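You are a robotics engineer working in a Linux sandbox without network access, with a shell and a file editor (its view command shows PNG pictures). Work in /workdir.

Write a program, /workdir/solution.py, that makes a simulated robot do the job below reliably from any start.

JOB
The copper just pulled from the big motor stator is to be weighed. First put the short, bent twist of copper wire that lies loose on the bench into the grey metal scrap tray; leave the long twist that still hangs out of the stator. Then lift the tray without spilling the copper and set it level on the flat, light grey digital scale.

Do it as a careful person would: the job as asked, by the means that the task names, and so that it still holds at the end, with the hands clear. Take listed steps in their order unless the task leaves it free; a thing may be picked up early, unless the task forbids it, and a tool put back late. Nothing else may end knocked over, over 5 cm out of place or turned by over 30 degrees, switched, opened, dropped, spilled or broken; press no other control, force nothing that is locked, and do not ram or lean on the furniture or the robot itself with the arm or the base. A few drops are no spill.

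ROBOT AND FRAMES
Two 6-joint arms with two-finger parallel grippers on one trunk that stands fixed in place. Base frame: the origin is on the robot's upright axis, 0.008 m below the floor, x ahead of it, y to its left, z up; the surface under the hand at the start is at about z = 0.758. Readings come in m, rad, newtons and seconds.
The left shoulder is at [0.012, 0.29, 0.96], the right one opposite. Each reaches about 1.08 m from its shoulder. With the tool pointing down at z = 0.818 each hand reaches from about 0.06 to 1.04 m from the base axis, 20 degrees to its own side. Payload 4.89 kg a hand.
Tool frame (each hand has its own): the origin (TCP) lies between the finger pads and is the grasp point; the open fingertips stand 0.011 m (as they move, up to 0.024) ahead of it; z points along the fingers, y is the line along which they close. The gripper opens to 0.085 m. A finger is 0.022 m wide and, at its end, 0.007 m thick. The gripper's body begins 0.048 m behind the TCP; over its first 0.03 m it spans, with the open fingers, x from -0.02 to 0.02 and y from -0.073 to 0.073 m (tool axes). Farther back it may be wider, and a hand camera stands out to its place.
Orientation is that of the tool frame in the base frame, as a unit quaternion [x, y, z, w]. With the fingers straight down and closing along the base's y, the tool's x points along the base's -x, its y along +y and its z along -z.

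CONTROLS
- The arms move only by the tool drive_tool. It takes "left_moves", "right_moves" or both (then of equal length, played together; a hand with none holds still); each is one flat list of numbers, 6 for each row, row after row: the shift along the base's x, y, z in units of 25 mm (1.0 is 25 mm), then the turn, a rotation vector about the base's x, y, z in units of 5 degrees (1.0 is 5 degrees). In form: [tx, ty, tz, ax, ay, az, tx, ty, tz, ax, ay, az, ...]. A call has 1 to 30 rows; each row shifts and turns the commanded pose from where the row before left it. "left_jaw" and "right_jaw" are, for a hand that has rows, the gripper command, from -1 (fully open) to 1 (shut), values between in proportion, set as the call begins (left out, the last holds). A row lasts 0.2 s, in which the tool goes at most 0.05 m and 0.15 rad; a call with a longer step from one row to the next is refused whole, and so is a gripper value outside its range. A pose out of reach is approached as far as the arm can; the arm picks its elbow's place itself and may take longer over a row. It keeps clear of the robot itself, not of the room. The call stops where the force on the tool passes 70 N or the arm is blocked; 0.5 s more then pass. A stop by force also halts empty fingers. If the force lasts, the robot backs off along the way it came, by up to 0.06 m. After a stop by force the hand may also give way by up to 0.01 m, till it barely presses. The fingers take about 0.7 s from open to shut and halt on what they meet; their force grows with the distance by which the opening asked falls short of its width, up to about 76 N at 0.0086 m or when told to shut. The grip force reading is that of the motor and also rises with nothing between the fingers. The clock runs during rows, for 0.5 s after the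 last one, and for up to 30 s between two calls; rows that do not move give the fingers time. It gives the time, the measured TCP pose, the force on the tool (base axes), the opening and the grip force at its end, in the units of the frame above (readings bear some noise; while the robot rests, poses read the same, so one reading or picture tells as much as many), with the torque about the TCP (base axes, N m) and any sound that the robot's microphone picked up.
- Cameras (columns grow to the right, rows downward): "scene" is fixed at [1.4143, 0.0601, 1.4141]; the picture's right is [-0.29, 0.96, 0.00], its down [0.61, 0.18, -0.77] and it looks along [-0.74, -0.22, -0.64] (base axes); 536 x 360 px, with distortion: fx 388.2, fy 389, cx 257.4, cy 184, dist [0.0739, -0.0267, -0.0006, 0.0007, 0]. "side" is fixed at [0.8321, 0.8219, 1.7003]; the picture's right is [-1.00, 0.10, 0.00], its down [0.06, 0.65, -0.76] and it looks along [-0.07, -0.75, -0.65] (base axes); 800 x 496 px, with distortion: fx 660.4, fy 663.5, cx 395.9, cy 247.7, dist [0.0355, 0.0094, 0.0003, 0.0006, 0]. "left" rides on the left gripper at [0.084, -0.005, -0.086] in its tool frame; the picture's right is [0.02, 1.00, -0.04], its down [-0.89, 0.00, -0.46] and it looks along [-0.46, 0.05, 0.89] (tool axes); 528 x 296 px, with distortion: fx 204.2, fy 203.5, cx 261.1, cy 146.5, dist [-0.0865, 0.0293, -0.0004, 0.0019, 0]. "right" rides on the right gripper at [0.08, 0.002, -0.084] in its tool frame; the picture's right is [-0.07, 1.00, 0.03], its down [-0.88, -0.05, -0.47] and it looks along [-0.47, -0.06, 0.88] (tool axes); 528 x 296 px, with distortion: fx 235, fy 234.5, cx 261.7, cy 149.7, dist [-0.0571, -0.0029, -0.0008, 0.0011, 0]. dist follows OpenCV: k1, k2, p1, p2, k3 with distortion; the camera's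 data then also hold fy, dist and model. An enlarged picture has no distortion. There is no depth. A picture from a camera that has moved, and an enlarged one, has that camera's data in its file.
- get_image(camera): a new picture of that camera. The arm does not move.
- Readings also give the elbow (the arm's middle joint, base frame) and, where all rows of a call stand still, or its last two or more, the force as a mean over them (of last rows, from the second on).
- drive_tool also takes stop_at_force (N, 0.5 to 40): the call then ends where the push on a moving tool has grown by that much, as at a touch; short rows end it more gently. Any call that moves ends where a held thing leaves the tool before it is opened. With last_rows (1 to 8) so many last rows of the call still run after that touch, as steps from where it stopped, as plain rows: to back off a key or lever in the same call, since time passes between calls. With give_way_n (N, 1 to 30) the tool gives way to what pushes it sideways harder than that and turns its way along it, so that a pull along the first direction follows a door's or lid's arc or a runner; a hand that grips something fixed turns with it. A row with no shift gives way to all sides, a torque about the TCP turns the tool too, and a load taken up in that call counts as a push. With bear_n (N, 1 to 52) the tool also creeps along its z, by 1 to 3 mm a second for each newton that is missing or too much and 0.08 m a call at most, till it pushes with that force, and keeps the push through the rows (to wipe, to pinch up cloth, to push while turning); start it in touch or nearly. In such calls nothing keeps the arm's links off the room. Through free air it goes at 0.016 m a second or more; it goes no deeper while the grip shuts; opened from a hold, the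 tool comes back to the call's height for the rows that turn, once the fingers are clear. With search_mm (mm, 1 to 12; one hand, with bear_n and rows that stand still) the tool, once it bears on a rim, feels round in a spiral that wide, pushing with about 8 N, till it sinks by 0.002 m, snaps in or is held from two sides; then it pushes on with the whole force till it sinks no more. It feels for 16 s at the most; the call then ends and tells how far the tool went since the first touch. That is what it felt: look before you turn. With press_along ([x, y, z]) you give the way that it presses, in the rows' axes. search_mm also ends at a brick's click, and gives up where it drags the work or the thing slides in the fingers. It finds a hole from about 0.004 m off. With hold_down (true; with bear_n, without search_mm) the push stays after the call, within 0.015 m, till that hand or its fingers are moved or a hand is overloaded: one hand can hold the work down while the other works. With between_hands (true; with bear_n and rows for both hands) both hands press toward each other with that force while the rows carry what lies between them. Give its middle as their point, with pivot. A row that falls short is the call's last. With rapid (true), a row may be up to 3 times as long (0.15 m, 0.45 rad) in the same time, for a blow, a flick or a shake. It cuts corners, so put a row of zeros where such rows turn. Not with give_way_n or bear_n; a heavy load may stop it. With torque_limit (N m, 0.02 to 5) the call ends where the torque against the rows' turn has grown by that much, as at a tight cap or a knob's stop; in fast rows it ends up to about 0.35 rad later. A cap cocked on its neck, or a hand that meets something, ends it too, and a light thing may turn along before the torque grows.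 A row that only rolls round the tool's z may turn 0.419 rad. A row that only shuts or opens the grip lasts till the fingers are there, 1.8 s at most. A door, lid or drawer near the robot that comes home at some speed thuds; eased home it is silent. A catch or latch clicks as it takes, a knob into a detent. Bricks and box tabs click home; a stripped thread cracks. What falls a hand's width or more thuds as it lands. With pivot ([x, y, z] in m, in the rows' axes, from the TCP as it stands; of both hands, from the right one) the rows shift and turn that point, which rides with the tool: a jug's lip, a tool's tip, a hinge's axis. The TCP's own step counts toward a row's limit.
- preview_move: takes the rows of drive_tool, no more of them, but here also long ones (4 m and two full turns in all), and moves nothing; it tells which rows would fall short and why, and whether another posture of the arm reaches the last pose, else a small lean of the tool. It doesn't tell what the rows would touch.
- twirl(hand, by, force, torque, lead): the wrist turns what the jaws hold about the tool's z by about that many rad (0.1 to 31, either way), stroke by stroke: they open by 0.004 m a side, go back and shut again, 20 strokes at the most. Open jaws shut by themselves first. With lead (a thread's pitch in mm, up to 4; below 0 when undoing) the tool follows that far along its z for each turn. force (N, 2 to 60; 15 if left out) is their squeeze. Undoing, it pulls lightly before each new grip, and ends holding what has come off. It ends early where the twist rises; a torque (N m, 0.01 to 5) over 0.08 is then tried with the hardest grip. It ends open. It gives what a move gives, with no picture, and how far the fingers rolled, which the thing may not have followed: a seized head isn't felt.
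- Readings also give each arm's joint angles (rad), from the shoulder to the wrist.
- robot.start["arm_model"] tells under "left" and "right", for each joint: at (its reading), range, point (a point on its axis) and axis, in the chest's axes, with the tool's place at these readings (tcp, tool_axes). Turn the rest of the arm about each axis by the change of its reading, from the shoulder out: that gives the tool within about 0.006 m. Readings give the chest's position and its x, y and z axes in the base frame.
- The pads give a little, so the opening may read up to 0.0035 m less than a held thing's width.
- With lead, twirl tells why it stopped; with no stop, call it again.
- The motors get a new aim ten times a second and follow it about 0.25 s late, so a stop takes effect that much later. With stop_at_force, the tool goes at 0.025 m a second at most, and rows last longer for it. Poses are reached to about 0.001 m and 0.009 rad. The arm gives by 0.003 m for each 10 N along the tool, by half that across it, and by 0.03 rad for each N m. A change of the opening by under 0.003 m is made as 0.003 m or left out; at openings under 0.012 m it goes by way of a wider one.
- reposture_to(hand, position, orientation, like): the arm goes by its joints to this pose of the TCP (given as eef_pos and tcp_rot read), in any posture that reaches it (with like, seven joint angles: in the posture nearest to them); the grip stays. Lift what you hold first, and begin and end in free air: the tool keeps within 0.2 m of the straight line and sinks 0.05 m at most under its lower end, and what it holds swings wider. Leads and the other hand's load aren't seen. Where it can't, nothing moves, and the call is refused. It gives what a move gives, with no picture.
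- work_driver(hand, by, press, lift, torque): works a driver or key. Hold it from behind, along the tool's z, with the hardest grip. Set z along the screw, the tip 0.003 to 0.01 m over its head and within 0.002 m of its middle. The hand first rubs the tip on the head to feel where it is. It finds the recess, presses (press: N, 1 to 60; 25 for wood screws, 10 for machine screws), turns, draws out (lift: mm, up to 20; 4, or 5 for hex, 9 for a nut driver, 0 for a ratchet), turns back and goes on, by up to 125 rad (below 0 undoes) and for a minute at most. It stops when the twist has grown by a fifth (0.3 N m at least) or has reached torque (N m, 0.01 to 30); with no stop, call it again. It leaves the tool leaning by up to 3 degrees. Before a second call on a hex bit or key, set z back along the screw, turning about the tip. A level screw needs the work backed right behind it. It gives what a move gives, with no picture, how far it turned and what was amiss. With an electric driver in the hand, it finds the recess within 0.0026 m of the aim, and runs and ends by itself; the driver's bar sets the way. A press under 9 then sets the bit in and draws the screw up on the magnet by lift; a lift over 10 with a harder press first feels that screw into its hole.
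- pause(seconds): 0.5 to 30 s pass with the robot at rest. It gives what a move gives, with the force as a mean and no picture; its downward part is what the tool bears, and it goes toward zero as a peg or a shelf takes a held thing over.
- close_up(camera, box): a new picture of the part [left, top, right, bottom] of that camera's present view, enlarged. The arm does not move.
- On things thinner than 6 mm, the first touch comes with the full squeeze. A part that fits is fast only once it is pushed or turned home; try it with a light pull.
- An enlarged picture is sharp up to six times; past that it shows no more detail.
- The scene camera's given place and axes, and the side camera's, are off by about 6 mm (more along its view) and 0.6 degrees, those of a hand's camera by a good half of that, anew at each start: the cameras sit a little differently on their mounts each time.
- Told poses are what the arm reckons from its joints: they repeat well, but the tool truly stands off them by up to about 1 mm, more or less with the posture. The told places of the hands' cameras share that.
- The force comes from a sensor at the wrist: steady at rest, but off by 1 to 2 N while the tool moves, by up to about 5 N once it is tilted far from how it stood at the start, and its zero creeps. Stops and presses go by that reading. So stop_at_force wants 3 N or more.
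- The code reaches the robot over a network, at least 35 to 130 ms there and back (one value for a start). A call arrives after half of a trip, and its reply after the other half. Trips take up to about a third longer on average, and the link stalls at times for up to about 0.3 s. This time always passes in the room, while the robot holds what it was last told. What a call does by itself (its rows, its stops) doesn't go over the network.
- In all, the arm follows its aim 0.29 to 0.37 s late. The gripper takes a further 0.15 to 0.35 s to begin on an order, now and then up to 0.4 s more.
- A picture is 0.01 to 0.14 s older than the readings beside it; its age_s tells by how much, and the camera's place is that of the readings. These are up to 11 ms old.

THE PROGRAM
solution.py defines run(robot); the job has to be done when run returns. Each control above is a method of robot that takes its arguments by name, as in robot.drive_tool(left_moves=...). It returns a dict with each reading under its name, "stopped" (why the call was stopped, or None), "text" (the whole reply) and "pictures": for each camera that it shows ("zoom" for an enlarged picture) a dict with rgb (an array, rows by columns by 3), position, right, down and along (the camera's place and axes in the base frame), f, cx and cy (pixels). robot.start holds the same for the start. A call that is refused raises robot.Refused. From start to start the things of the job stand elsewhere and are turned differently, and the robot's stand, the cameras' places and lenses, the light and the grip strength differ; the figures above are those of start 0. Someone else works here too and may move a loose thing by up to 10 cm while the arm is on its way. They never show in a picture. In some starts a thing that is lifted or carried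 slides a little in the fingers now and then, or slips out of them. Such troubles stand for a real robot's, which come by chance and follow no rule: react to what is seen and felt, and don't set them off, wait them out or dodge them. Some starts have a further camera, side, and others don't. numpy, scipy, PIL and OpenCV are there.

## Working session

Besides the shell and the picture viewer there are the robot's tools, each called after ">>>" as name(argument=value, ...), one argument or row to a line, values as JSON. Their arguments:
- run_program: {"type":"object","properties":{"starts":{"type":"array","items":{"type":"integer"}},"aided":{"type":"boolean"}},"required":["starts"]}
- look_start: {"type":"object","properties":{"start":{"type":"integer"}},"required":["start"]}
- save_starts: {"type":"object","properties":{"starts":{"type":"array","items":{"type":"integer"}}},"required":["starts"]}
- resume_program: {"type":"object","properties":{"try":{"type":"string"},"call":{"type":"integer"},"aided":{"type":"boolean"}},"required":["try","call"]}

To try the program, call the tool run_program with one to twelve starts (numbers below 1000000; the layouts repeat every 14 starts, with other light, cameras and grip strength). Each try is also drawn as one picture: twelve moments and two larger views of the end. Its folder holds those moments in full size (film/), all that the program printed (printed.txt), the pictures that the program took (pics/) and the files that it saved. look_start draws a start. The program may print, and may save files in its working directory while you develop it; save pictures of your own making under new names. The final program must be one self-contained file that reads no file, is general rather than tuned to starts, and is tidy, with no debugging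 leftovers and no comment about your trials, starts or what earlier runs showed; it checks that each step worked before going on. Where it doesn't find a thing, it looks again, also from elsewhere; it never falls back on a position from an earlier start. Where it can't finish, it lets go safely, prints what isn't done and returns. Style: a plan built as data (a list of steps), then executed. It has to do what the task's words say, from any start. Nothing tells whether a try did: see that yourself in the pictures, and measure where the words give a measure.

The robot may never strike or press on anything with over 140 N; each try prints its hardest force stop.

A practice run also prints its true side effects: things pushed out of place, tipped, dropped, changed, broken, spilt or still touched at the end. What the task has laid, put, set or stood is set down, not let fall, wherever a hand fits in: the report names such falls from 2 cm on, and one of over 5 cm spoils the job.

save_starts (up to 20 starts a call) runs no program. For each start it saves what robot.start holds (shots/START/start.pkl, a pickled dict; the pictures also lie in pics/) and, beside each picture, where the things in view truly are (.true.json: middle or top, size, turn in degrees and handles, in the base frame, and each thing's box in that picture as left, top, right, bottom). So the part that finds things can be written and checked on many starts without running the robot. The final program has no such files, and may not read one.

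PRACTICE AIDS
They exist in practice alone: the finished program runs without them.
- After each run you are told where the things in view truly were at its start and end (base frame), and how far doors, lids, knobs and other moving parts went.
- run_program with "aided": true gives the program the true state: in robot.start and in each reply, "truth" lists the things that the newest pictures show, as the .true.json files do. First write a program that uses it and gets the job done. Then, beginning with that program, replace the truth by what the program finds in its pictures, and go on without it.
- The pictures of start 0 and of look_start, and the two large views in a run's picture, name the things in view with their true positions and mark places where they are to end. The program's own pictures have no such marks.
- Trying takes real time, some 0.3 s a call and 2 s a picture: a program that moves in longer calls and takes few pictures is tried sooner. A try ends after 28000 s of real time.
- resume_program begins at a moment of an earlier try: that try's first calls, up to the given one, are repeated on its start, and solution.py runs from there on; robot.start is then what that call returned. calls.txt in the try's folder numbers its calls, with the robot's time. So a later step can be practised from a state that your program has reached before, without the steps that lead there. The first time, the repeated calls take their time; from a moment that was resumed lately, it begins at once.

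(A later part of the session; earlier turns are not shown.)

```bash
cd /workdir; cat dev/p0_head.py; cat dev/p3_plan.py
```

```text
"""Put the loose copper twist into the scrap tray, then set the tray level on the scale.

The job is the list PLAN at the end of this file. Things are found by fitting their shapes to
camera pictures, and heights are confirmed by touch. Lengths are in m, angles in rad.
"""
import collections
import contextlib
import copy
import functools
import itertools
from dataclasses import dataclass, replace
from typing import Callable

import cv2
import numpy as np
from scipy import ndimage
from scipy.optimize import least_squares
from scipy.spatial.transform import Rotation

UP = np.array([0.0, 0.0, 1.0])

# The things, each in its own frame.
TRAY_SIZE = (0.340, 0.250, 0.055)       # between the middles of its walls, and its height
TRAY_FLOOR = 0.003
SCALE_SIZE = (0.220, 0.170, 0.018)      # its x points from the pan towards the display
PAN_MIDDLE = np.array([-0.018, 0.0, 0.018])
PAN_REACH = 0.060                       # a tray this near the pan's middle stands firm on it
BUTTON_MIDDLE = np.array([0.086, 0.055, 0.019])
BUTTON_RADIUS = 0.009
MOUTH_RADIUS = 0.146                    # the stator's open end
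STATOR_RADIUS = 0.172                   # over its fins
STATOR_LENGTH = 0.36
TWIST_RADIUS = 0.009
TWIST_CURVE = 0.001 * np.array([        # its middle line, about its centre of mass
    (-47, -50), (-58, -30), (-61, -10), (-54, 9), (-41, 20), (-24, 24), (-6, 18),
    (11, 7), (29, -3), (48, -7), (65, -3), (77, 8), (79, 21)])
TWIST_SHARE = 0.16                      # its part of the loaded tray's weight

# The robot and its workplace.
BENCH_GUESS = 0.75                      # only where the search for the bench's height begins
HIGH = 1.23                             # a hand this high is above everything on the bench
PLATE_HALF = (0.150, 0.555)             # the robot's shoulder plate, which is at the tray's height
JAW_OPEN = 0.085
ROW_SHIFT, ROW_TURN, MAX_ROWS = 0.025, np.radians(5), 30


class Setback(Exception):
    """A step did not go as planned; it may be tried again."""


# ---------------------------------------------------------------- geometry

def norm(v):
    return np.linalg.norm(v, axis=-1)


def unit(v):
    return v / np.maximum(norm(v), 1e-9)[..., None]


def dot(a, b):
    return np.sum(a * b, axis=-1)


def heading(angle):
    """The level unit vector at this angle from the base's x."""
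    return np.stack([np.cos(angle), np.sin(angle), np.zeros_like(angle, float)], -1)


def wrap(angle, period=2 * np.pi):
    return (angle + period / 2) % period - period / 2


def turn(rotvec):
    return Rotation.from_rotvec(rotvec).as_matrix()


def frame(z, x):
    """Axes with this z and with their x as near to the given one as it can be."""
    z = unit(z)
    y = unit(np.cross(z, x))
    return np.stack([np.cross(y, z), y, np.broadcast_to(z, y.shape)], -1)


def box_distance(points, half):
    """Signed distance from a box about the origin, negative inside."""
    over = np.abs(points) - half
    return norm(np.maximum(over, 0)) + np.minimum(over.max(-1), 0)


def resample(line, count):
    """Evenly spaced points along a polyline."""
    arc = np.r_[0, np.cumsum(norm(np.diff(line, axis=0)))]
    at = np.linspace(0, arc[-1], count)
    return np.stack([np.interp(at, arc, column) for column in np.transpose(line)], -1)


@dataclass
class Pose:
    """A place p and axes R (columns) in the base frame, or a stack of such poses."""
    p: np.ndarray
    R: np.ndarray

    @staticmethod
    def level(p, yaw):
        return Pose(np.asarray(p, float), frame(UP, heading(yaw)))

    @staticmethod
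    def stack(poses):
        return Pose(np.concatenate([pose.p.reshape(-1, 3) for pose in poses]),
                    np.concatenate([pose.R.reshape(-1, 3, 3) for pose in poses]))

    @property
    def yaw(self):
        return np.arctan2(self.R[..., 1, 0], self.R[..., 0, 0])

    @property
    def tilt(self):
        return np.arccos(np.clip(self.R[..., 2, 2], -1, 1))

    def __getitem__(self, index):
        return Pose(self.p[index], self.R[index])

    def __matmul__(self, other):
        return Pose(self.p + (self.R @ other.p[..., None])[..., 0], self.R @ other.R)

    def inverse(self):
        back = np.swapaxes(self.R, -1, -2)
        return Pose(-(back @ self.p[..., None])[..., 0], back)

    def shifted(self, by):
        return Pose(self.p + by, self.R)

    def backed(self, by):
        """This tool pose, drawn back along the fingers."""
        return self.shifted(-by * self.R[..., 2])

    def to_base(self, points):
        return np.atleast_2d(points) @ np.swapaxes(self.R, -1, -2) + self.p[..., None, :]

    def to_local(self, points):
        return (np.atleast_2d(points) - self.p[..., None, :]) @ self.R


def straight(poses, step=0.03, angle=0.1):
    """The poses after the first on straight ways through the given ones, at most a step apart."""
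    parts = []
    for a, b in zip(poses, poses[1:]):
        swing = Rotation.from_matrix(b.R @ a.R.T).as_rotvec()
        count = int(np.ceil(max(norm(b.p - a.p) / step, norm(swing) / angle, 1)))
        share = np.arange(1, count + 1)[:, None] / count
        parts.append(Pose(a.p + share * (b.p - a.p), turn(share * swing) @ a.R))
    return Pose.stack(parts)


@dataclass
class Thing:
    """A thing as it was seen: the pose of its foot, its size over the usual one, and the fit."""
    pose: Pose
    growth: np.ndarray
    score: float

    def at(self, points):
        return self.pose.to_base(points * self.growth)


def stator_distance(stator, points):
    """Distance from the stator, whose frame lies under its mouth with x pointing out of it."""
    local = stator.pose.to_local(points)
    radial = np.hypot(local[..., 1], local[..., 2] - STATOR_RADIUS)
    axial = local[..., 0] + STATOR_LENGTH / 2
    body = box_distance(np.stack([axial, radial], -1), (STATOR_LENGTH / 2, STATOR_RADIUS))
    fittings = box_distance(np.stack([axial, local[..., 1], local[..., 2] - 0.29], -1),
                            (STATOR_LENGTH / 2 - 0.03, 0.23, 0.13))
    return np.minimum(body, fittings)


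def footprint_distance(thing, size, points):
    """Distance, seen from above, from a box of this size; negative inside it."""
    return box_distance(thing.pose.to_local(points)[..., :2], (size * thing.growth)[:2] / 2)


def wall_distance(tray, points):
    """Distance from the tray's walls."""
    above = np.maximum(tray.pose.to_local(points)[..., 2] - TRAY_SIZE[2], 0)
    return np.hypot(footprint_distance(tray, TRAY_SIZE, points), above)


def stands_on_pan(tray, scale):
    """Whether the tray stands level on the scale's pan and keeps off its tare button."""
    place = scale.pose.to_local(tray.pose.p)[0] - PAN_MIDDLE
    return (norm(place[:2]) < PAN_REACH and abs(place[2]) < 0.012 and tray.pose.tilt < 0.04
            and footprint_distance(tray, TRAY_SIZE, scale.at(BUTTON_MIDDLE))[0] > BUTTON_RADIUS)


def rim_of(size, count=60):
    """Points round the top of a box that stands on the origin."""
    corners = np.array([(1, 1, 2), (-1, 1, 2), (-1, -1, 2), (1, -1, 2), (1, 1, 2)]) / 2 * size
    return np.concatenate([np.linspace(a, b, count // 4, endpoint=False)
                           for a, b in zip(corners, corners[1:])])


TWIST_LINE = np.c_[resample(TWIST_CURVE, 45), np.full(45, TWIST_RADIUS)]
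TWIST_WAIST = 20                        # pinched at this point of that line, it does not roll


# ---------------------------------------------------------------- choosing poses and ways

TWIST_OPENING, RIM_OPENING, WALL_OPENING = 0.042, 0.064, 0.036
HOVER, WALL_HOVER = 0.07, 0.08          # the last look is taken this far back from a grip
PRY = 0.043                             # how far the tray levers the jaws open for each rad of sag
MOST_BANK = 0.75                        # how far the weakest grip has to lean to hold it level
CARRY = 0.040                           # the carried tray's underside above the bench
BUTTON_GAP = 0.012
GAZE = turn([0, np.radians(19), 0])     # turns the tool so that its camera looks past the fingers


def grid(*axes):
    """All combinations of these values, as one flat array for each axis."""
    return [values.ravel() for values in np.meshgrid(*axes)]


def leaning(along, lean, bank=0.0):
    """Tool axes with x along these level directions and the fingers down, leant that way and
    banked sideways."""
    slant = (along.T * np.tan(lean) + np.cross(UP, along).T * np.tan(bank)).T
    return frame(slant - UP, along)


def stator_gap(arm, poses, opening, stator):
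    """The least room between the arm and the stator at each of these poses."""
    if stator is None:
        return np.ones(poses.p.shape[:-1])
    centres, radii = arm.balls(poses, opening)
    return (stator_distance(stator, centres) - radii).min(-1)


def wall_gap(poses, opening, tray):
    """The least room between the hand and the tray's walls at each of these poses."""
    balls = hand_balls(opening)
    return (wall_distance(tray, poses.to_base(balls[:, :3])) - balls[:, 3]).min(-1)


def safe_swing(arm, goal, stator):
    """A way through free air to the goal, or None."""
    ends = stator_gap(arm, Pose.stack([arm.aim, goal]), arm.opening, stator).min()
    for inward, upward in ((0, 0), (0.04, 0), (0.08, 0.02), (0.15, 0.04), (0.25, 0.08),
                           (0.05, 0.15), (0.15, 0.2)):
        way = arm.swing(goal, inward, upward)
        gap = stator_gap(arm, way, arm.opening, stator).min()
        if arm.reaches(way, -0.008).all() and gap > min(0.04, ends - 0.004) and arm.allows(way):
            return way
    return None


def viewpoints(arm, target, distance, towards, lowest, stator, wanted_roll):
    """Hand poses, best first, whose camera sees the target past the fingers from about there."""
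    tilt, around, roll, far = grid(
        np.radians(np.arange(2, 63, 10)), np.radians(np.arange(0, 360, 20)),
        np.radians(np.arange(0, 360, 30)), [1, 1.2, 1.5])
    outward = heading(around) * np.sin(tilt)[:, None] + UP * np.cos(tilt)[:, None]
    axes = frame(-outward, heading(roll)) @ GAZE
    poses = Pose(target + outward * (distance * far)[:, None] - axes @ arm.camera.p, axes)
    rolls = (0, arm.roll(arm.aim)) if wanted_roll is None else (wanted_roll,) * 3
    cost = (np.arccos(np.clip(outward @ unit(towards), -1, 1)) + 0.8 * far
            + sum(0.1 * np.abs(arm.roll(poses) - roll) for roll in rolls))
    usable = np.flatnonzero(arm.reaches(poses, 0.01) & (poses.p[:, 2] > lowest))
    usable = usable[stator_gap(arm, poses[usable], JAW_OPEN, stator) > 0.05]
    return [poses[i] for i in usable[np.argsort(cost[usable])[:40:4]]]


def lookouts(arm, target):
    """Poses, best first, high up on the arm's own side, from which its camera sees the target."""
    place = np.array([0.42, 0.85 * arm.base[1], HIGH])
    sight = unit(target - place - 0.08 * UP)
    share, roll = grid(np.linspace(0, 1, 6), np.radians(np.arange(0, 360, 20)))
    axes = frame(np.outer(share, sight) - np.outer(1 - share, UP), heading(roll)) @ GAZE
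    poses = Pose(np.tile(place, (len(axes), 1)), axes)
    seen = sight @ (axes @ GAZE.T)
    cost = (3 * np.abs(seen[:, 0]) + seen[:, 1] ** 2
            + 0.2 * np.abs(arm.roll(poses)) - 0.5 * poses.tilt)
    usable = np.flatnonzero(arm.reaches(poses, 0.02))
    return [poses[i] for i in usable[np.argsort(cost[usable])[:20:4]]]


def twist_grips(arm, twist, tray, stator, missed):
    """(cost, arm, point of its line, pose) of the ways to pinch the twist with the fingertips
    down on the bench. Points where it was missed before cost more."""
    line = twist.at(TWIST_LINE)
    shift, flip, lean, bank = grid(np.arange(-10, 14), [-1, 1], np.radians(np.arange(-36, 37, 4)),
                                   np.radians([-8, 0, 8]))
    index = TWIST_WAIST + shift
    along = unit((line[index + 2] - line[index - 2]) * (1, 1, 0)) * flip[:, None]
    axes = leaning(along, lean, bank)
    lowest = np.abs(axes[:, 2]) @ (0.011, TWIST_OPENING / 2 + 0.007, fingertip(TWIST_OPENING))
    poses = Pose(line[index], axes).backed(((lowest - TWIST_RADIUS) / -axes[:, 2, 2])[:, None])
    room = stator_gap(arm, poses, TWIST_OPENING, stator)
    walls = np.min([wall_gap(poses.backed(by), TWIST_OPENING, tray) for by in (0, 0.02, 0.04)], 0)
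    cost = (0.4 * np.abs(shift) + 4 * lean ** 2 + 5 * np.abs(bank) + 0.1 * np.abs(arm.roll(poses))
            + 80 * np.maximum(0.024 - room, 0) + 120 * np.maximum(0.01 - walls, 0)
            + sum(np.exp(-((index - point) / 5) ** 2) * 1.5 for point in missed))
    usable = (arm.reaches(poses, 0.005) & arm.reaches(poses.backed(HOVER), 0.005)
              & (room > 0.006) & (walls > 0.001))
    return [(cost[i], arm, index[i], poses[i]) for i in np.flatnonzero(usable)]


def rim_grips(arm, crossing, tray, stator):
    """(cost, arm, pose) of the ways to pinch what lies across this point of the tray's rim."""
    half = (TRAY_SIZE * tray.growth)[:2] / 2
    wall = np.argmax(np.abs(tray.pose.to_local(crossing)[0, :2]) - half)
    flip, lean, bank = grid([-1, 1], np.radians(np.arange(-30, 31, 6)), np.radians([-12, 0, 12]))
    axes = leaning(np.outer(flip, tray.pose.R[:, wall]), lean, bank)
    poses = Pose(crossing, axes).backed(fingertip(2 * TWIST_RADIUS))
    cost = 4 * lean ** 2 + 5 * np.abs(bank) + 0.1 * np.abs(arm.roll(poses))
    usable = (arm.reaches(poses, 0.005) & arm.reaches(poses.backed(HOVER), 0.005)
              & (stator_gap(arm, poses, RIM_OPENING, stator) > 0.015))
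    return [(cost[i], arm, poses[i]) for i in np.flatnonzero(usable)]


def twist_lift(arm, held, tray, stator):
    """Poses that draw the held twist out from under the stator and raise it so high that it clears
    the tray's wall even if it hangs down."""
    start = arm.aim.shifted(0.012 * UP)
    options = []
    for angle, low, high in itertools.product(np.radians(np.arange(-90, 91, 30)),
                                              np.arange(0, 0.11, 0.02), np.arange(0, 0.13, 0.04)):
        away = heading(stator.pose.yaw + angle)
        out = start.shifted(low * away + 0.02 * UP)
        top = out.shifted(high * away + 0.118 * UP)
        way = straight([start, out, top], 0.01)
        points = way.to_base(held)
        gaps = [stator_distance(stator, points).min(-1) - TWIST_RADIUS,
                wall_distance(tray, points).min(-1) - TWIST_RADIUS,
                stator_gap(arm, way, arm.opening, stator), wall_gap(way, arm.opening, tray)]
        squeeze = np.maximum(np.linspace(0.02, 0.04, len(way.p)) - np.array(gaps), 0) ** 2
        cost = 1000 * (squeeze.max(1) + squeeze[:, -1]).sum() + 2 * low + 0.3 * high
        options.append((cost + 10 * (not arm.reaches(way).all()), [start, out, top]))
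    return min(options, key=lambda option: option[0])[1]


def twist_berth(arm, held, tray, stator):
    """The way at this height to where the held twist hangs over the middle of the tray, or None.
    The hand is tipped only where it would not reach otherwise."""
    middle = Pose.level(arm.aim.to_base(held).mean(0), 0.0)
    x, y, yaw, tip = grid(np.arange(-0.1, 0.101, 0.01), np.arange(-0.06, 0.061, 0.01),
                          np.radians(np.arange(-90, 91, 15)), np.radians([0, 8, 16]))
    hinge = unit(np.cross(tray.pose.p - arm.base, UP))
    places = tray.pose.to_base(np.c_[x, y, 0 * x]) * (1, 1, 0) + middle.p * UP
    axes = turn(np.outer(tip, hinge)) @ turn(np.outer(yaw, UP))
    over = Pose(places, axes) @ (middle.inverse() @ arm.aim)
    down = over.shifted((tray.pose.p[2] + TWIST_RADIUS - middle.p[2]) * UP)
    inside = -footprint_distance(tray, TRAY_SIZE, over.to_base(held)).max(-1)
    usable = np.flatnonzero(arm.reaches(over, 0.005) & arm.reaches(down, 0.005) & (inside > 0.022)
                            & (wall_gap(down, TWIST_OPENING, tray) > 0.008))
    near_wall = np.sign(tray.pose.to_local(arm.base)[0, 1])
    cost = (np.hypot(x, y - 0.02 * near_wall) + 0.02 * np.abs(yaw) + tip
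            + 3 * np.maximum(0.06 - inside, 0))
    for i in usable[np.argsort(cost[usable])[:60]]:
        for aside in (0, 0.04, 0.08):
            via = straight([arm.aim, over[i]], norm(over.p[i] - arm.aim.p) / 1.9 + 1e-6, np.pi)[0]
            way = straight([arm.aim, via.shifted(aside * stator.pose.R[:, 0]), over[i]], 0.025)
            if (stator_distance(stator, way.to_base(held)).min() > TWIST_RADIUS + 0.012
                    and stator_gap(arm, way, arm.opening, stator).min() > 0.012
                    and arm.reaches(way).all()):
                return way
    return None


def tray_room(poses, tray, stator):
    """The least room between the tray at these poses and the stator or the robot's plate."""
    rim = poses.to_base(rim_of(TRAY_SIZE * tray.growth))
    return np.minimum(stator_distance(stator, rim), box_distance(rim[..., :2], PLATE_HALF)).min(-1)


def tray_berths(tray, scale, stator, clutter):
    """(cost, pose) of places on the pan where the tray keeps off the tare button and all else."""
    half = (TRAY_SIZE * tray.growth)[:2] / 2 + 0.002
    steps = np.arange(-0.054, 0.055, 0.003)
    offsets = np.array([(x, y, 0) for x in steps for y in steps[::2] if np.hypot(x, y) < 0.055])
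    places = scale.at(PAN_MIDDLE + offsets)
    berths = []
    for yaw in np.radians(np.arange(0, 180, 5)):
        poses = Pose.level(places, np.full(len(places), yaw))
        gap = box_distance(poses.to_local(scale.at(BUTTON_MIDDLE))[:, 0, :2], half)
        clear = gap > BUTTON_RADIUS + BUTTON_GAP
        if not clear.any():
            continue
        poses = poses[clear]
        room = tray_room(poses.shifted(0.025 * UP), tray, stator)
        if len(clutter):
            room = np.minimum(room, box_distance(poses.to_local(clutter)[..., :2], half).min(-1))
        cost = norm(offsets[clear]) + 1.5 * np.maximum(0.022 - room, 0)
        best = np.argmin(cost)
        if room[best] > 0.008:
            berths += [(cost[best], Pose.level(poses.p[best], yaw + flip)) for flip in (0, np.pi)]
    return berths


def tray_route(start, end, tray, stator, lane):
    """The smoothest way for the tray that leaves it room and keeps its middle near the lane's
    line, and so over the bench; or None. It is the cheapest path through a lattice of poses."""
    along, swing = end.p - start.p, wrap(end.yaw - start.yaw)
    share = np.linspace(0, 1, 2 * int(max(norm(along) / 0.06, abs(swing) / 0.3)) + 3)[:, None]

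    def poses(shapes):
        return Pose.level(start.p + share * along + shapes[..., :1] * np.cross(UP, unit(along)),
                          start.yaw + shapes[..., 1] * swing)

    shapes = np.transpose(grid(np.linspace(-0.07, 0.07, 15), np.linspace(0, 1, 21)))
    lattice = poses(shapes[:, None])
    squeeze = (np.maximum(0.04 - tray_room(lattice, tray, stator), 0) ** 2
               + 4 * np.maximum(np.abs(lane.to_local(lattice.p)[..., 1]) - 0.045, 0) ** 2)
    strides = norm((shapes[:, None] - shapes) * (0.5, 0.06 * swing)) ** 2
    totals, origins = 1000 * norm(shapes), []
    for cost in squeeze.T[1:]:
        origins.append((totals + strides).argmin(1))
        totals = (totals + strides).min(1) + cost
    path = [np.argmin(norm(shapes - (0, 1)))]
    for origin in reversed(origins):
        path.insert(0, origin[path[0]])
    shapes = shapes[path]
    shapes[1:-1] = (shapes[:-2] + 2 * shapes[1:-1] + shapes[2:]) / 4
    room = tray_room(poses(shapes), tray, stator)
    return poses(shapes) if room.min() > min(0.012, room[[0, -1]].min() - 0.002) else None


def wall_grips(tray, copper):
    """Costs and poses, in the tray's frame, of grips on its long walls near the balance point,
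    with the inner fingertip down on its floor, beside the copper."""
    copper = tray.pose.to_local(copper)
    wall, flip, shift, lean = grid([-1, 1], [-1, 1], np.arange(-0.04, 0.041, 0.01),
                                   np.radians(np.arange(-30, 31, 6)))
    tips = np.c_[TWIST_SHARE * copper[:, 0].mean() + shift,
                 wall * TRAY_SIZE[1] * tray.growth[1] / 2,
                 TRAY_FLOOR + 0.011 * np.abs(np.sin(lean))]
    poses = Pose(tips, leaning(np.outer(flip, (1.0, 0, 0)), lean)).backed(fingertip(0))
    room = box_distance((copper - tips[:, None])[..., :2], (0.014, 0.022)).min(1) - TWIST_RADIUS
    usable = wall_gap(tray.pose @ poses, WALL_OPENING, tray) > 0.007
    return (0.8 * np.abs(shift) + 0.1 * lean ** 2 + 0.03 * (room < 0))[usable], poses[usable]


def banked(grip, bank):
    """A wall grip, in the tray's frame, once the tray's weight has levered the jaws apart so that
    the hand leans outward by this angle. The outer fingertip stays at the wall's foot."""
    wall = np.sign(grip.p[..., 1:2])
    tip = grip.backed(-fingertip(0)).p
    lean = turn(-wall * bank * np.array([1.0, 0, 0]))
    return Pose(tip, lean) @ grip.shifted(-tip - wall * np.array([0, PRY * bank / 2, 0]))


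def tray_carries(arms, tray, copper, berths, height, stator, lane, bank):
    """Yields (arm, grip in the tray's frame, route of the tray), the best first. The hand is free
    to lean by this bank on the way, and its wrist stays out of the tools beyond the lane's end."""
    costs, grips = wall_grips(tray, copper)

    @functools.cache
    def route_to(number):
        start, end = (Pose.level(np.r_[pose.p[:2], height], pose.yaw)
                      for pose in (tray.pose, berths[number][1]))
        return tray_route(start, end, tray, stator, lane)

    def holds(grip):
        return [banked(grip, share * bank) for share in (0, 0.5, 1)]

    def clear(arm, poses):
        return ((stator_gap(arm, poses, WALL_OPENING, stator) > 0.02)
                & (lane.to_local(poses.backed(0.2).p)[:, 0] < 0.12))

    def free(arm, way):
        return np.abs(np.diff(arm.roll(way))).max() < 1 and all(arm.reaches(way) & clear(arm, way))

    options = []
    for arm in arms:
        taken = tray.pose @ grips
        usable = np.flatnonzero(arm.reaches(taken, 0.003) & clear(arm, taken)
                                & arm.reaches(taken.backed(WALL_HOVER), 0.003))
        for number, (cost, berth) in enumerate(berths if len(usable) else []):
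            cost += 0.015 * abs(wrap(berth.yaw - tray.pose.yaw))
            fits = np.all([arm.reaches(berth @ hold) for hold in holds(grips[usable])], 0)
            options += [(cost + costs[i] + 0.03 * norm(taken.p[i] - arm.base), arm, i, number)
                        for i in usable[fits]]
    for _, arm, i, number in sorted(options, key=lambda option: option[0])[:1500]:
        route = route_to(number)
        if route is not None and all(free(arm, route @ hold) for hold in holds(grips[i])):
            yield arm, grips[i], route
```

```bash
cd /workdir; ls runs | tail -30; ls runs/025_8088 runs/025_8088/film; cat dev/show.sh; cat dev/p5_dev.py; cat dev/p2_arm.py; cat runs/025_8088/printed.txt
```

```text
022_start106
022_start107
022_start109
022_start110
023_start106
023_start109
024_start200
024_start201
024_start202
024_start203
024_start204
024_start205
024_start206
024_start207
024_start208
024_start209
024_start210
024_start211
025_start212
025_start213
025_start271828
025_start31415
025_start4243
025_start5001
025_start77002
025_start8088
025_start9013
025_start999001
026_start4243
026_start8088
# show.sh run from-pattern nlines [skip]
sed -n "/$2/,\$p" /workdir/runs/$1/log.txt | grep -vE "edge_score|true_camera" | sed -E "s/'stop_at_force': /F/; s/'(left|right)_jaw': /J/; s/ +/ /g; s/stopped in row ([0-9]+) \((left|right) hand\): the (force|held).*/STOP\1 \3/; s/(left|right) //; s/, / /g; s/ g[01]\.[0-9]+//; s/truetilt/tt/" | tail -n +${4:-1} | head -$3


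# ------------------------------------------------ development logging only
import pickle,traceback
np.set_printoptions(precision=4,suppress=True,linewidth=200)
DATA=[];TRUTH={};STATE={'step':''}
def log(*a):
    with open('log.txt','a') as f: print(*a,file=f)
def _note(rep):
    for x in rep.get('truth',[]): TRUTH[x['name']+('#top' if 'top' in x else '')]=x
def _brief(r):
    if isinstance(r,Thing): return '%s y%.1f t%.1f g%.3f s%.2f'%(r.pose.p,np.degrees(r.pose.yaw),np.degrees(r.pose.tilt),r.growth[1],r.score)
    if isinstance(r,list): return ' ; '.join(_brief(x) for x in r[:2])
    if isinstance(r,Pose): return str(r.p)
    if isinstance(r,np.ndarray) and r.ndim>1: return 'n=%d'%len(r)
    return str(r)
def _wrap(name):
    f=globals()[name]
    def g(*a,**k):
        r=f(*a,**k); extra=''
        if name=='fit_thing' and k.get('growth'): return r
        if name in('fit_thing','fit_on_bench') and len(a[2])!=len(SCALE_EDGES) and 'copper scrap tray' in TRUTH:
            t=TRUTH['copper scrap tray']; extra=' ERR %s truetilt %s low %s'%(((r.at(np.array([0,0,.0275]))[0]-t['centre'])*1000).round(),t['tilt'],t['foot_top_z'][0])
        log('     ',name.replace('on_bench','thing'),_brief(r),extra); return r
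    globals()[name]=g
for _n in 'find_box fit_thing find_twist find_stator true_camera fit_on_bench rim_crossing find_clutter'.split(): _wrap(_n)
class Spy:
    def __init__(s,r): s.r=r; s.start=r.start; s.Refused=r.Refused; _note(r.start); s.n=0; s.hand={}; s.see(r.start)
    def see(s,rep):
        s.t=rep['time']; s.hand={h:(np.array(rep[h+'_eef_pos']),Rotation.from_quat(rep[h+'_tcp_rot']).as_matrix(),rep[h+'_gripper_width']) for h in('left','right')}
    def close_up(s,**k):
        s.n+=1; r=s.r.close_up(**k); _note(r); DATA.append(dict(tag=STATE['step'],n=s.n,cam=k['camera'],pic=r['pictures']['zoom'],T=dict(TRUTH),hand=s.hand)); return r
    def preview_move(s,**k):
        s.n+=1; r=s.r.preview_move(**k)
        if 'fall short' in r['text']: log('   ',s.n,'PREVIEW',r['text'][:200])
        return r
    def pause(s,**k):
        s.n+=1; r=s.r.pause(**k); s.see(r); log('   ',s.n,'pause',r[s.h+'_wrist_force'],r[s.h+'_moment'],r[s.h+'_gripper_width'],r[s.h+'_grasp_force']); return r
    def drive_tool(s,**k):
        s.n+=1; r=s.r.drive_tool(**k); s.see(r); s.h=h='left' if 'left_moves' in k else 'right'
        log('   ',s.n,'t%.0f'%s.t,h,len(k[h+'_moves'])//6,{a:round(b,2) for a,b in k.items() if 'moves' not in a},r[h+'_eef_pos'],'lean%.0f'%np.degrees(np.arccos(-s.hand[h][1][2,2].clip(-1,1))),'w',r[h+'_gripper_width'],r[h+'_grasp_force'],r[h+'_wrist_force'],(r['stopped'] or '')[:90]); return r
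def _step(st):
    f=st.action
    def g(job):
        STATE['step']=st.name; STATE['job']=job; log('STEP',st.name)
        try: f(job)
        except Setback as e: log('SETBACK',st.name,e); raise
    st.action=g
for _s in PLAN:_step(_s)
_run=run
def run(robot):
    try: _run(Spy(robot))
    finally:
        j=STATE.get('job')
        T0={x['name']+('#top' if 'top' in x else ''):x for x in robot.start.get('truth',[])}
        for d in DATA[:6]: T0.update(d['T'])
        if 'copper scrap tray' in T0 and j.stator:
            t=T0['copper scrap tray']; best=None
            for fl in (0,np.pi):
                st=Pose.level(np.r_[t['centre'][:2],.75],np.radians(t['yaw'])+fl)@Pose.level([0.3196,0.2097,0],np.radians(-61))
                e=(st.to_local(j.stator.pose.p)[0,:2]*1000).round(),round(float(np.degrees(wrap(j.stator.pose.yaw-st.yaw))))
                if best is None or norm(e[0])<norm(best[0]): best=e
            log('STATORERR',*best,'bench err',round(1000*(j.bench-t['foot_top_z'][0])))
        log('CAMERR',[a.camera_error for a in j.arms.values()]); log('END bench',j.bench,'stator',_brief(j.stator),'scale',_brief(j.scale)); pickle.dump(DATA,open('data.pkl','wb'))
# ---------------------------------------------------------------- the arms

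def fingertip(opening):
    """How far the fingertips stand ahead of the TCP at this opening."""
    return 0.024 - 0.013 * (opening / JAW_OPEN) ** 2.6


def hand_balls(opening):
    """The hand as balls (x, y, z, radius) in the tool frame."""
    tip, side = fingertip(opening), opening / 2
    balls = [(0, 0, -0.075, 0.03), (0.085, 0, -0.1, 0.024)]
    balls += [(0, 0, -back, 0.043) for back in (0.125, 0.16, 0.2)]
    for sign in (-1, 1):
        balls += [(x, sign * (side + 0.004), tip - back, 0.007)
                  for x in (-0.006, 0.006) for back in (0.005, 0.014, 0.023, 0.032)]
        balls += [(0, sign * (side + 0.016), tip - 0.05, 0.021),
                  (0, sign * (side / 2 + 0.035), tip - 0.07, 0.025),
                  (0, sign * 0.05, -0.075, 0.024)]
        balls += [(-0.04, sign * 0.012, -back, 0.016) for back in (0.096, 0.114)]
    return np.array(balls)


class Arm:
    """One arm: its readings, its geometry and its moves."""

    def __init__(self, robot, side):
        self.robot, self.side, self.reply = robot, side, robot.start
        model = robot.start["arm_model"][side]
        joints, across = np.array(model["point"]), np.array(model["axis"][1])
        self.base = joints[0] + robot.start["chest position"]
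        self.offset = (joints[5] - joints[0]) @ across
        self.upper, self.fore = norm(joints[3] - joints[0]), norm(joints[4] - joints[3])
        self.wrist, self.hand = np.abs(np.dot(model["axis"][5:], model["tcp"] - joints[5]))
        self.roll_limit = model["range"][6][1] - 0.12
        self.camera = self.pose.inverse() @ camera_of(robot.start["pictures"][side])
        self.camera_error = np.zeros(2)     # how far the camera truly sits off that, in its axes
        self.aim = self.pose                # the commanded pose, from which the next rows count

    def read(self, name):
        return np.array(self.reply[f"{self.side}_{name}"], float)

    @property
    def pose(self):
        return Pose(self.read("eef_pos"), Rotation.from_quat(self.read("tcp_rot")).as_matrix())

    @property
    def opening(self):
        return float(self.read("gripper_width"))

    @property
    def holding(self):
        return self.opening > 0.0015 and self.read("grasp_force") > 4

    def posture(self, p, z):
        """For the tool at p pointing along z: the joint centres, the wrist's axis, spare reach."""
        wrist = p - self.hand * z
        away = wrist - self.base
        flat = np.maximum(norm(away[..., :2]), abs(self.offset))
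        out = heading(np.arctan2(away[..., 1], away[..., 0]) - np.arcsin(self.offset / flat))
        across = np.cross(UP, out)
        axis = unit(np.cross(z, across))
        knuckle = wrist - self.wrist * axis
        span = knuckle - self.offset * across - self.base
        length = norm(span)[..., None]
        along = (length ** 2 + self.upper ** 2 - self.fore ** 2) / (2 * length)
        rise = np.sqrt(np.maximum(self.upper ** 2 - along ** 2, 0))
        elbow = self.base + along * unit(span) + rise * np.cross(unit(span), across)
        chain = [self.base + self.offset * across, elbow + self.offset * across, elbow,
                 self.base + span, knuckle, wrist]
        spare = np.minimum(self.upper + self.fore - 0.012 - length[..., 0], dot(span, out) - 0.12)
        return chain, axis, np.minimum(spare, 0.8 - np.abs(dot(z, across)))

    def roll(self, pose):
        """The last joint's angle at this pose."""
        back, z = -pose.R[..., 0], pose.R[..., 2]
        axis = self.posture(pose.p, z)[1]
        return np.arctan2(dot(back, np.cross(z, axis)), dot(back, axis))

    def reaches(self, pose, margin=0.0):
        spare = self.posture(pose.p, pose.R[..., 2])[2]
        return (spare > margin) & (np.abs(self.roll(pose)) < self.roll_limit)

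    def balls(self, pose, opening):
        """Centres and radii of balls that cover the hand and the arm at this pose."""
        hand = hand_balls(opening)
        chain = self.posture(pose.p, pose.R[..., 2])[0]
        links = [a + share * (b - a) for a, b, count in zip(chain, chain[1:], (8, 3, 8, 3, 3))
                 for share in np.linspace(0, 1, count)]
        centres = np.concatenate([pose.to_base(hand[:, :3]), np.stack(links, -2)], -2)
        return centres, np.r_[hand[:, 3], np.full(len(links), 0.065)]

    def swing(self, goal, inward=0.0, upward=0.0):
        """A way to the goal round the shoulder, bowed in and up, that keeps the roll in range."""
        ends = []
        for pose in (self.aim, goal):
            x, y, _ = pose.p - self.base
            ends.append(np.r_[np.arctan2(y, x), np.hypot(x, y), pose.p[2], self.roll(pose),
                              pose.R[:, 2]])
        change = np.abs(ends[1] - ends[0])
        length = change[0] * max(ends[0][1], ends[1][1]) + norm(change[1:3]) + 2 * (inward + upward)
        count = int(max(length / 0.035, (change[0] + change[3] + norm(change[4:])) / 0.12)) + 2
        way = np.linspace(*ends, count)
        bow = np.sqrt(np.abs(np.sin(np.linspace(0, np.pi, count))))[:, None]
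        p = (self.base * (1, 1, 0) + heading(way[:, 0]) * (way[:, 1:2] - inward * bow)
             + UP * (way[:, 2:3] + upward * bow))
        z, roll = unit(way[:, 4:]), way[:, 3:4]
        axis = self.posture(p, z)[1]
        poses = Pose(p, frame(z, -axis * np.cos(roll) - np.cross(z, axis) * np.sin(roll)))
        return straight([poses[i] for i in range(count)], 0.045, 0.14)

    def rows(self, way):
        poses = Pose.stack([self.aim, way])
        swings = Rotation.from_matrix(poses.R[1:] @ np.swapaxes(poses.R[:-1], 1, 2)).as_rotvec()
        rows = np.c_[np.diff(poses.p, axis=0) / ROW_SHIFT, swings / ROW_TURN]
        return {f"{self.side}_moves": rows.ravel().tolist()}

    def allows(self, way):
        """Whether the robot itself finds this way in reach and clear of its own body."""
        count = len(way.p)
        picks = np.unique(np.linspace(0, count - 1, min(count, MAX_ROWS)).round().astype(int))
        return "fall short" not in self.robot.preview_move(**self.rows(way[picks]))["text"]

    def drive(self, way, **options):
        """Go through these poses; returns why the move was stopped, or None."""
        for first in range(0, len(way.p), MAX_ROWS):
            part = way[first:first + MAX_ROWS]
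            self.reply = self.robot.drive_tool(**self.rows(part), **options)
            if self.reply["stopped"]:
                self.aim = self.pose
                return self.reply["stopped"]
            self.aim = part[-1]
        return None

    def follow(self, way, **options):
        """Go through these poses, where nothing is expected in the way."""
        stopped = self.drive(way, **options)
        if stopped or norm(self.pose.p - self.aim.p) > 0.015:
            self.aim = self.pose
            raise Setback(f"the {self.side} hand did not get there ({stopped or 'it fell short'})")

    def move(self, *poses, step=0.03):
        self.follow(straight([self.aim, *poses], step))

    def ease(self, goal, step=0.005):
        """Move a load slowly, and stop if it or the arm meets anything."""
        self.follow(straight([self.aim, goal], step, 0.045), stop_at_force=20)

    def settle(self, goal):
        """In free air: go to the goal, counting from where the hand truly is."""
        self.aim = self.pose
        self.move(goal, step=0.02)

    def feel(self, goal, force, step=0.002):
        """Creep towards the goal; returns whether something was touched on the way."""
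        return self.drive(straight([self.aim, goal], step), stop_at_force=float(force)) is not None

    def set_jaws(self, opening):
        jaw = float(np.clip(1 - 2 * opening / JAW_OPEN, -1, 1))
        self.drive(Pose.stack([self.aim] * 3), **{f"{self.side}_jaw": jaw})

    def load(self):
        """The downward force on the hand, at rest."""
        self.reply = self.robot.pause(seconds=0.5)
        return -self.read("wrist_force")[2]

ls: cannot access 'runs/025_8088': No such file or directory
ls: cannot access 'runs/025_8088/film': No such file or directory
cat: runs/025_8088/printed.txt: No such file or directory
```

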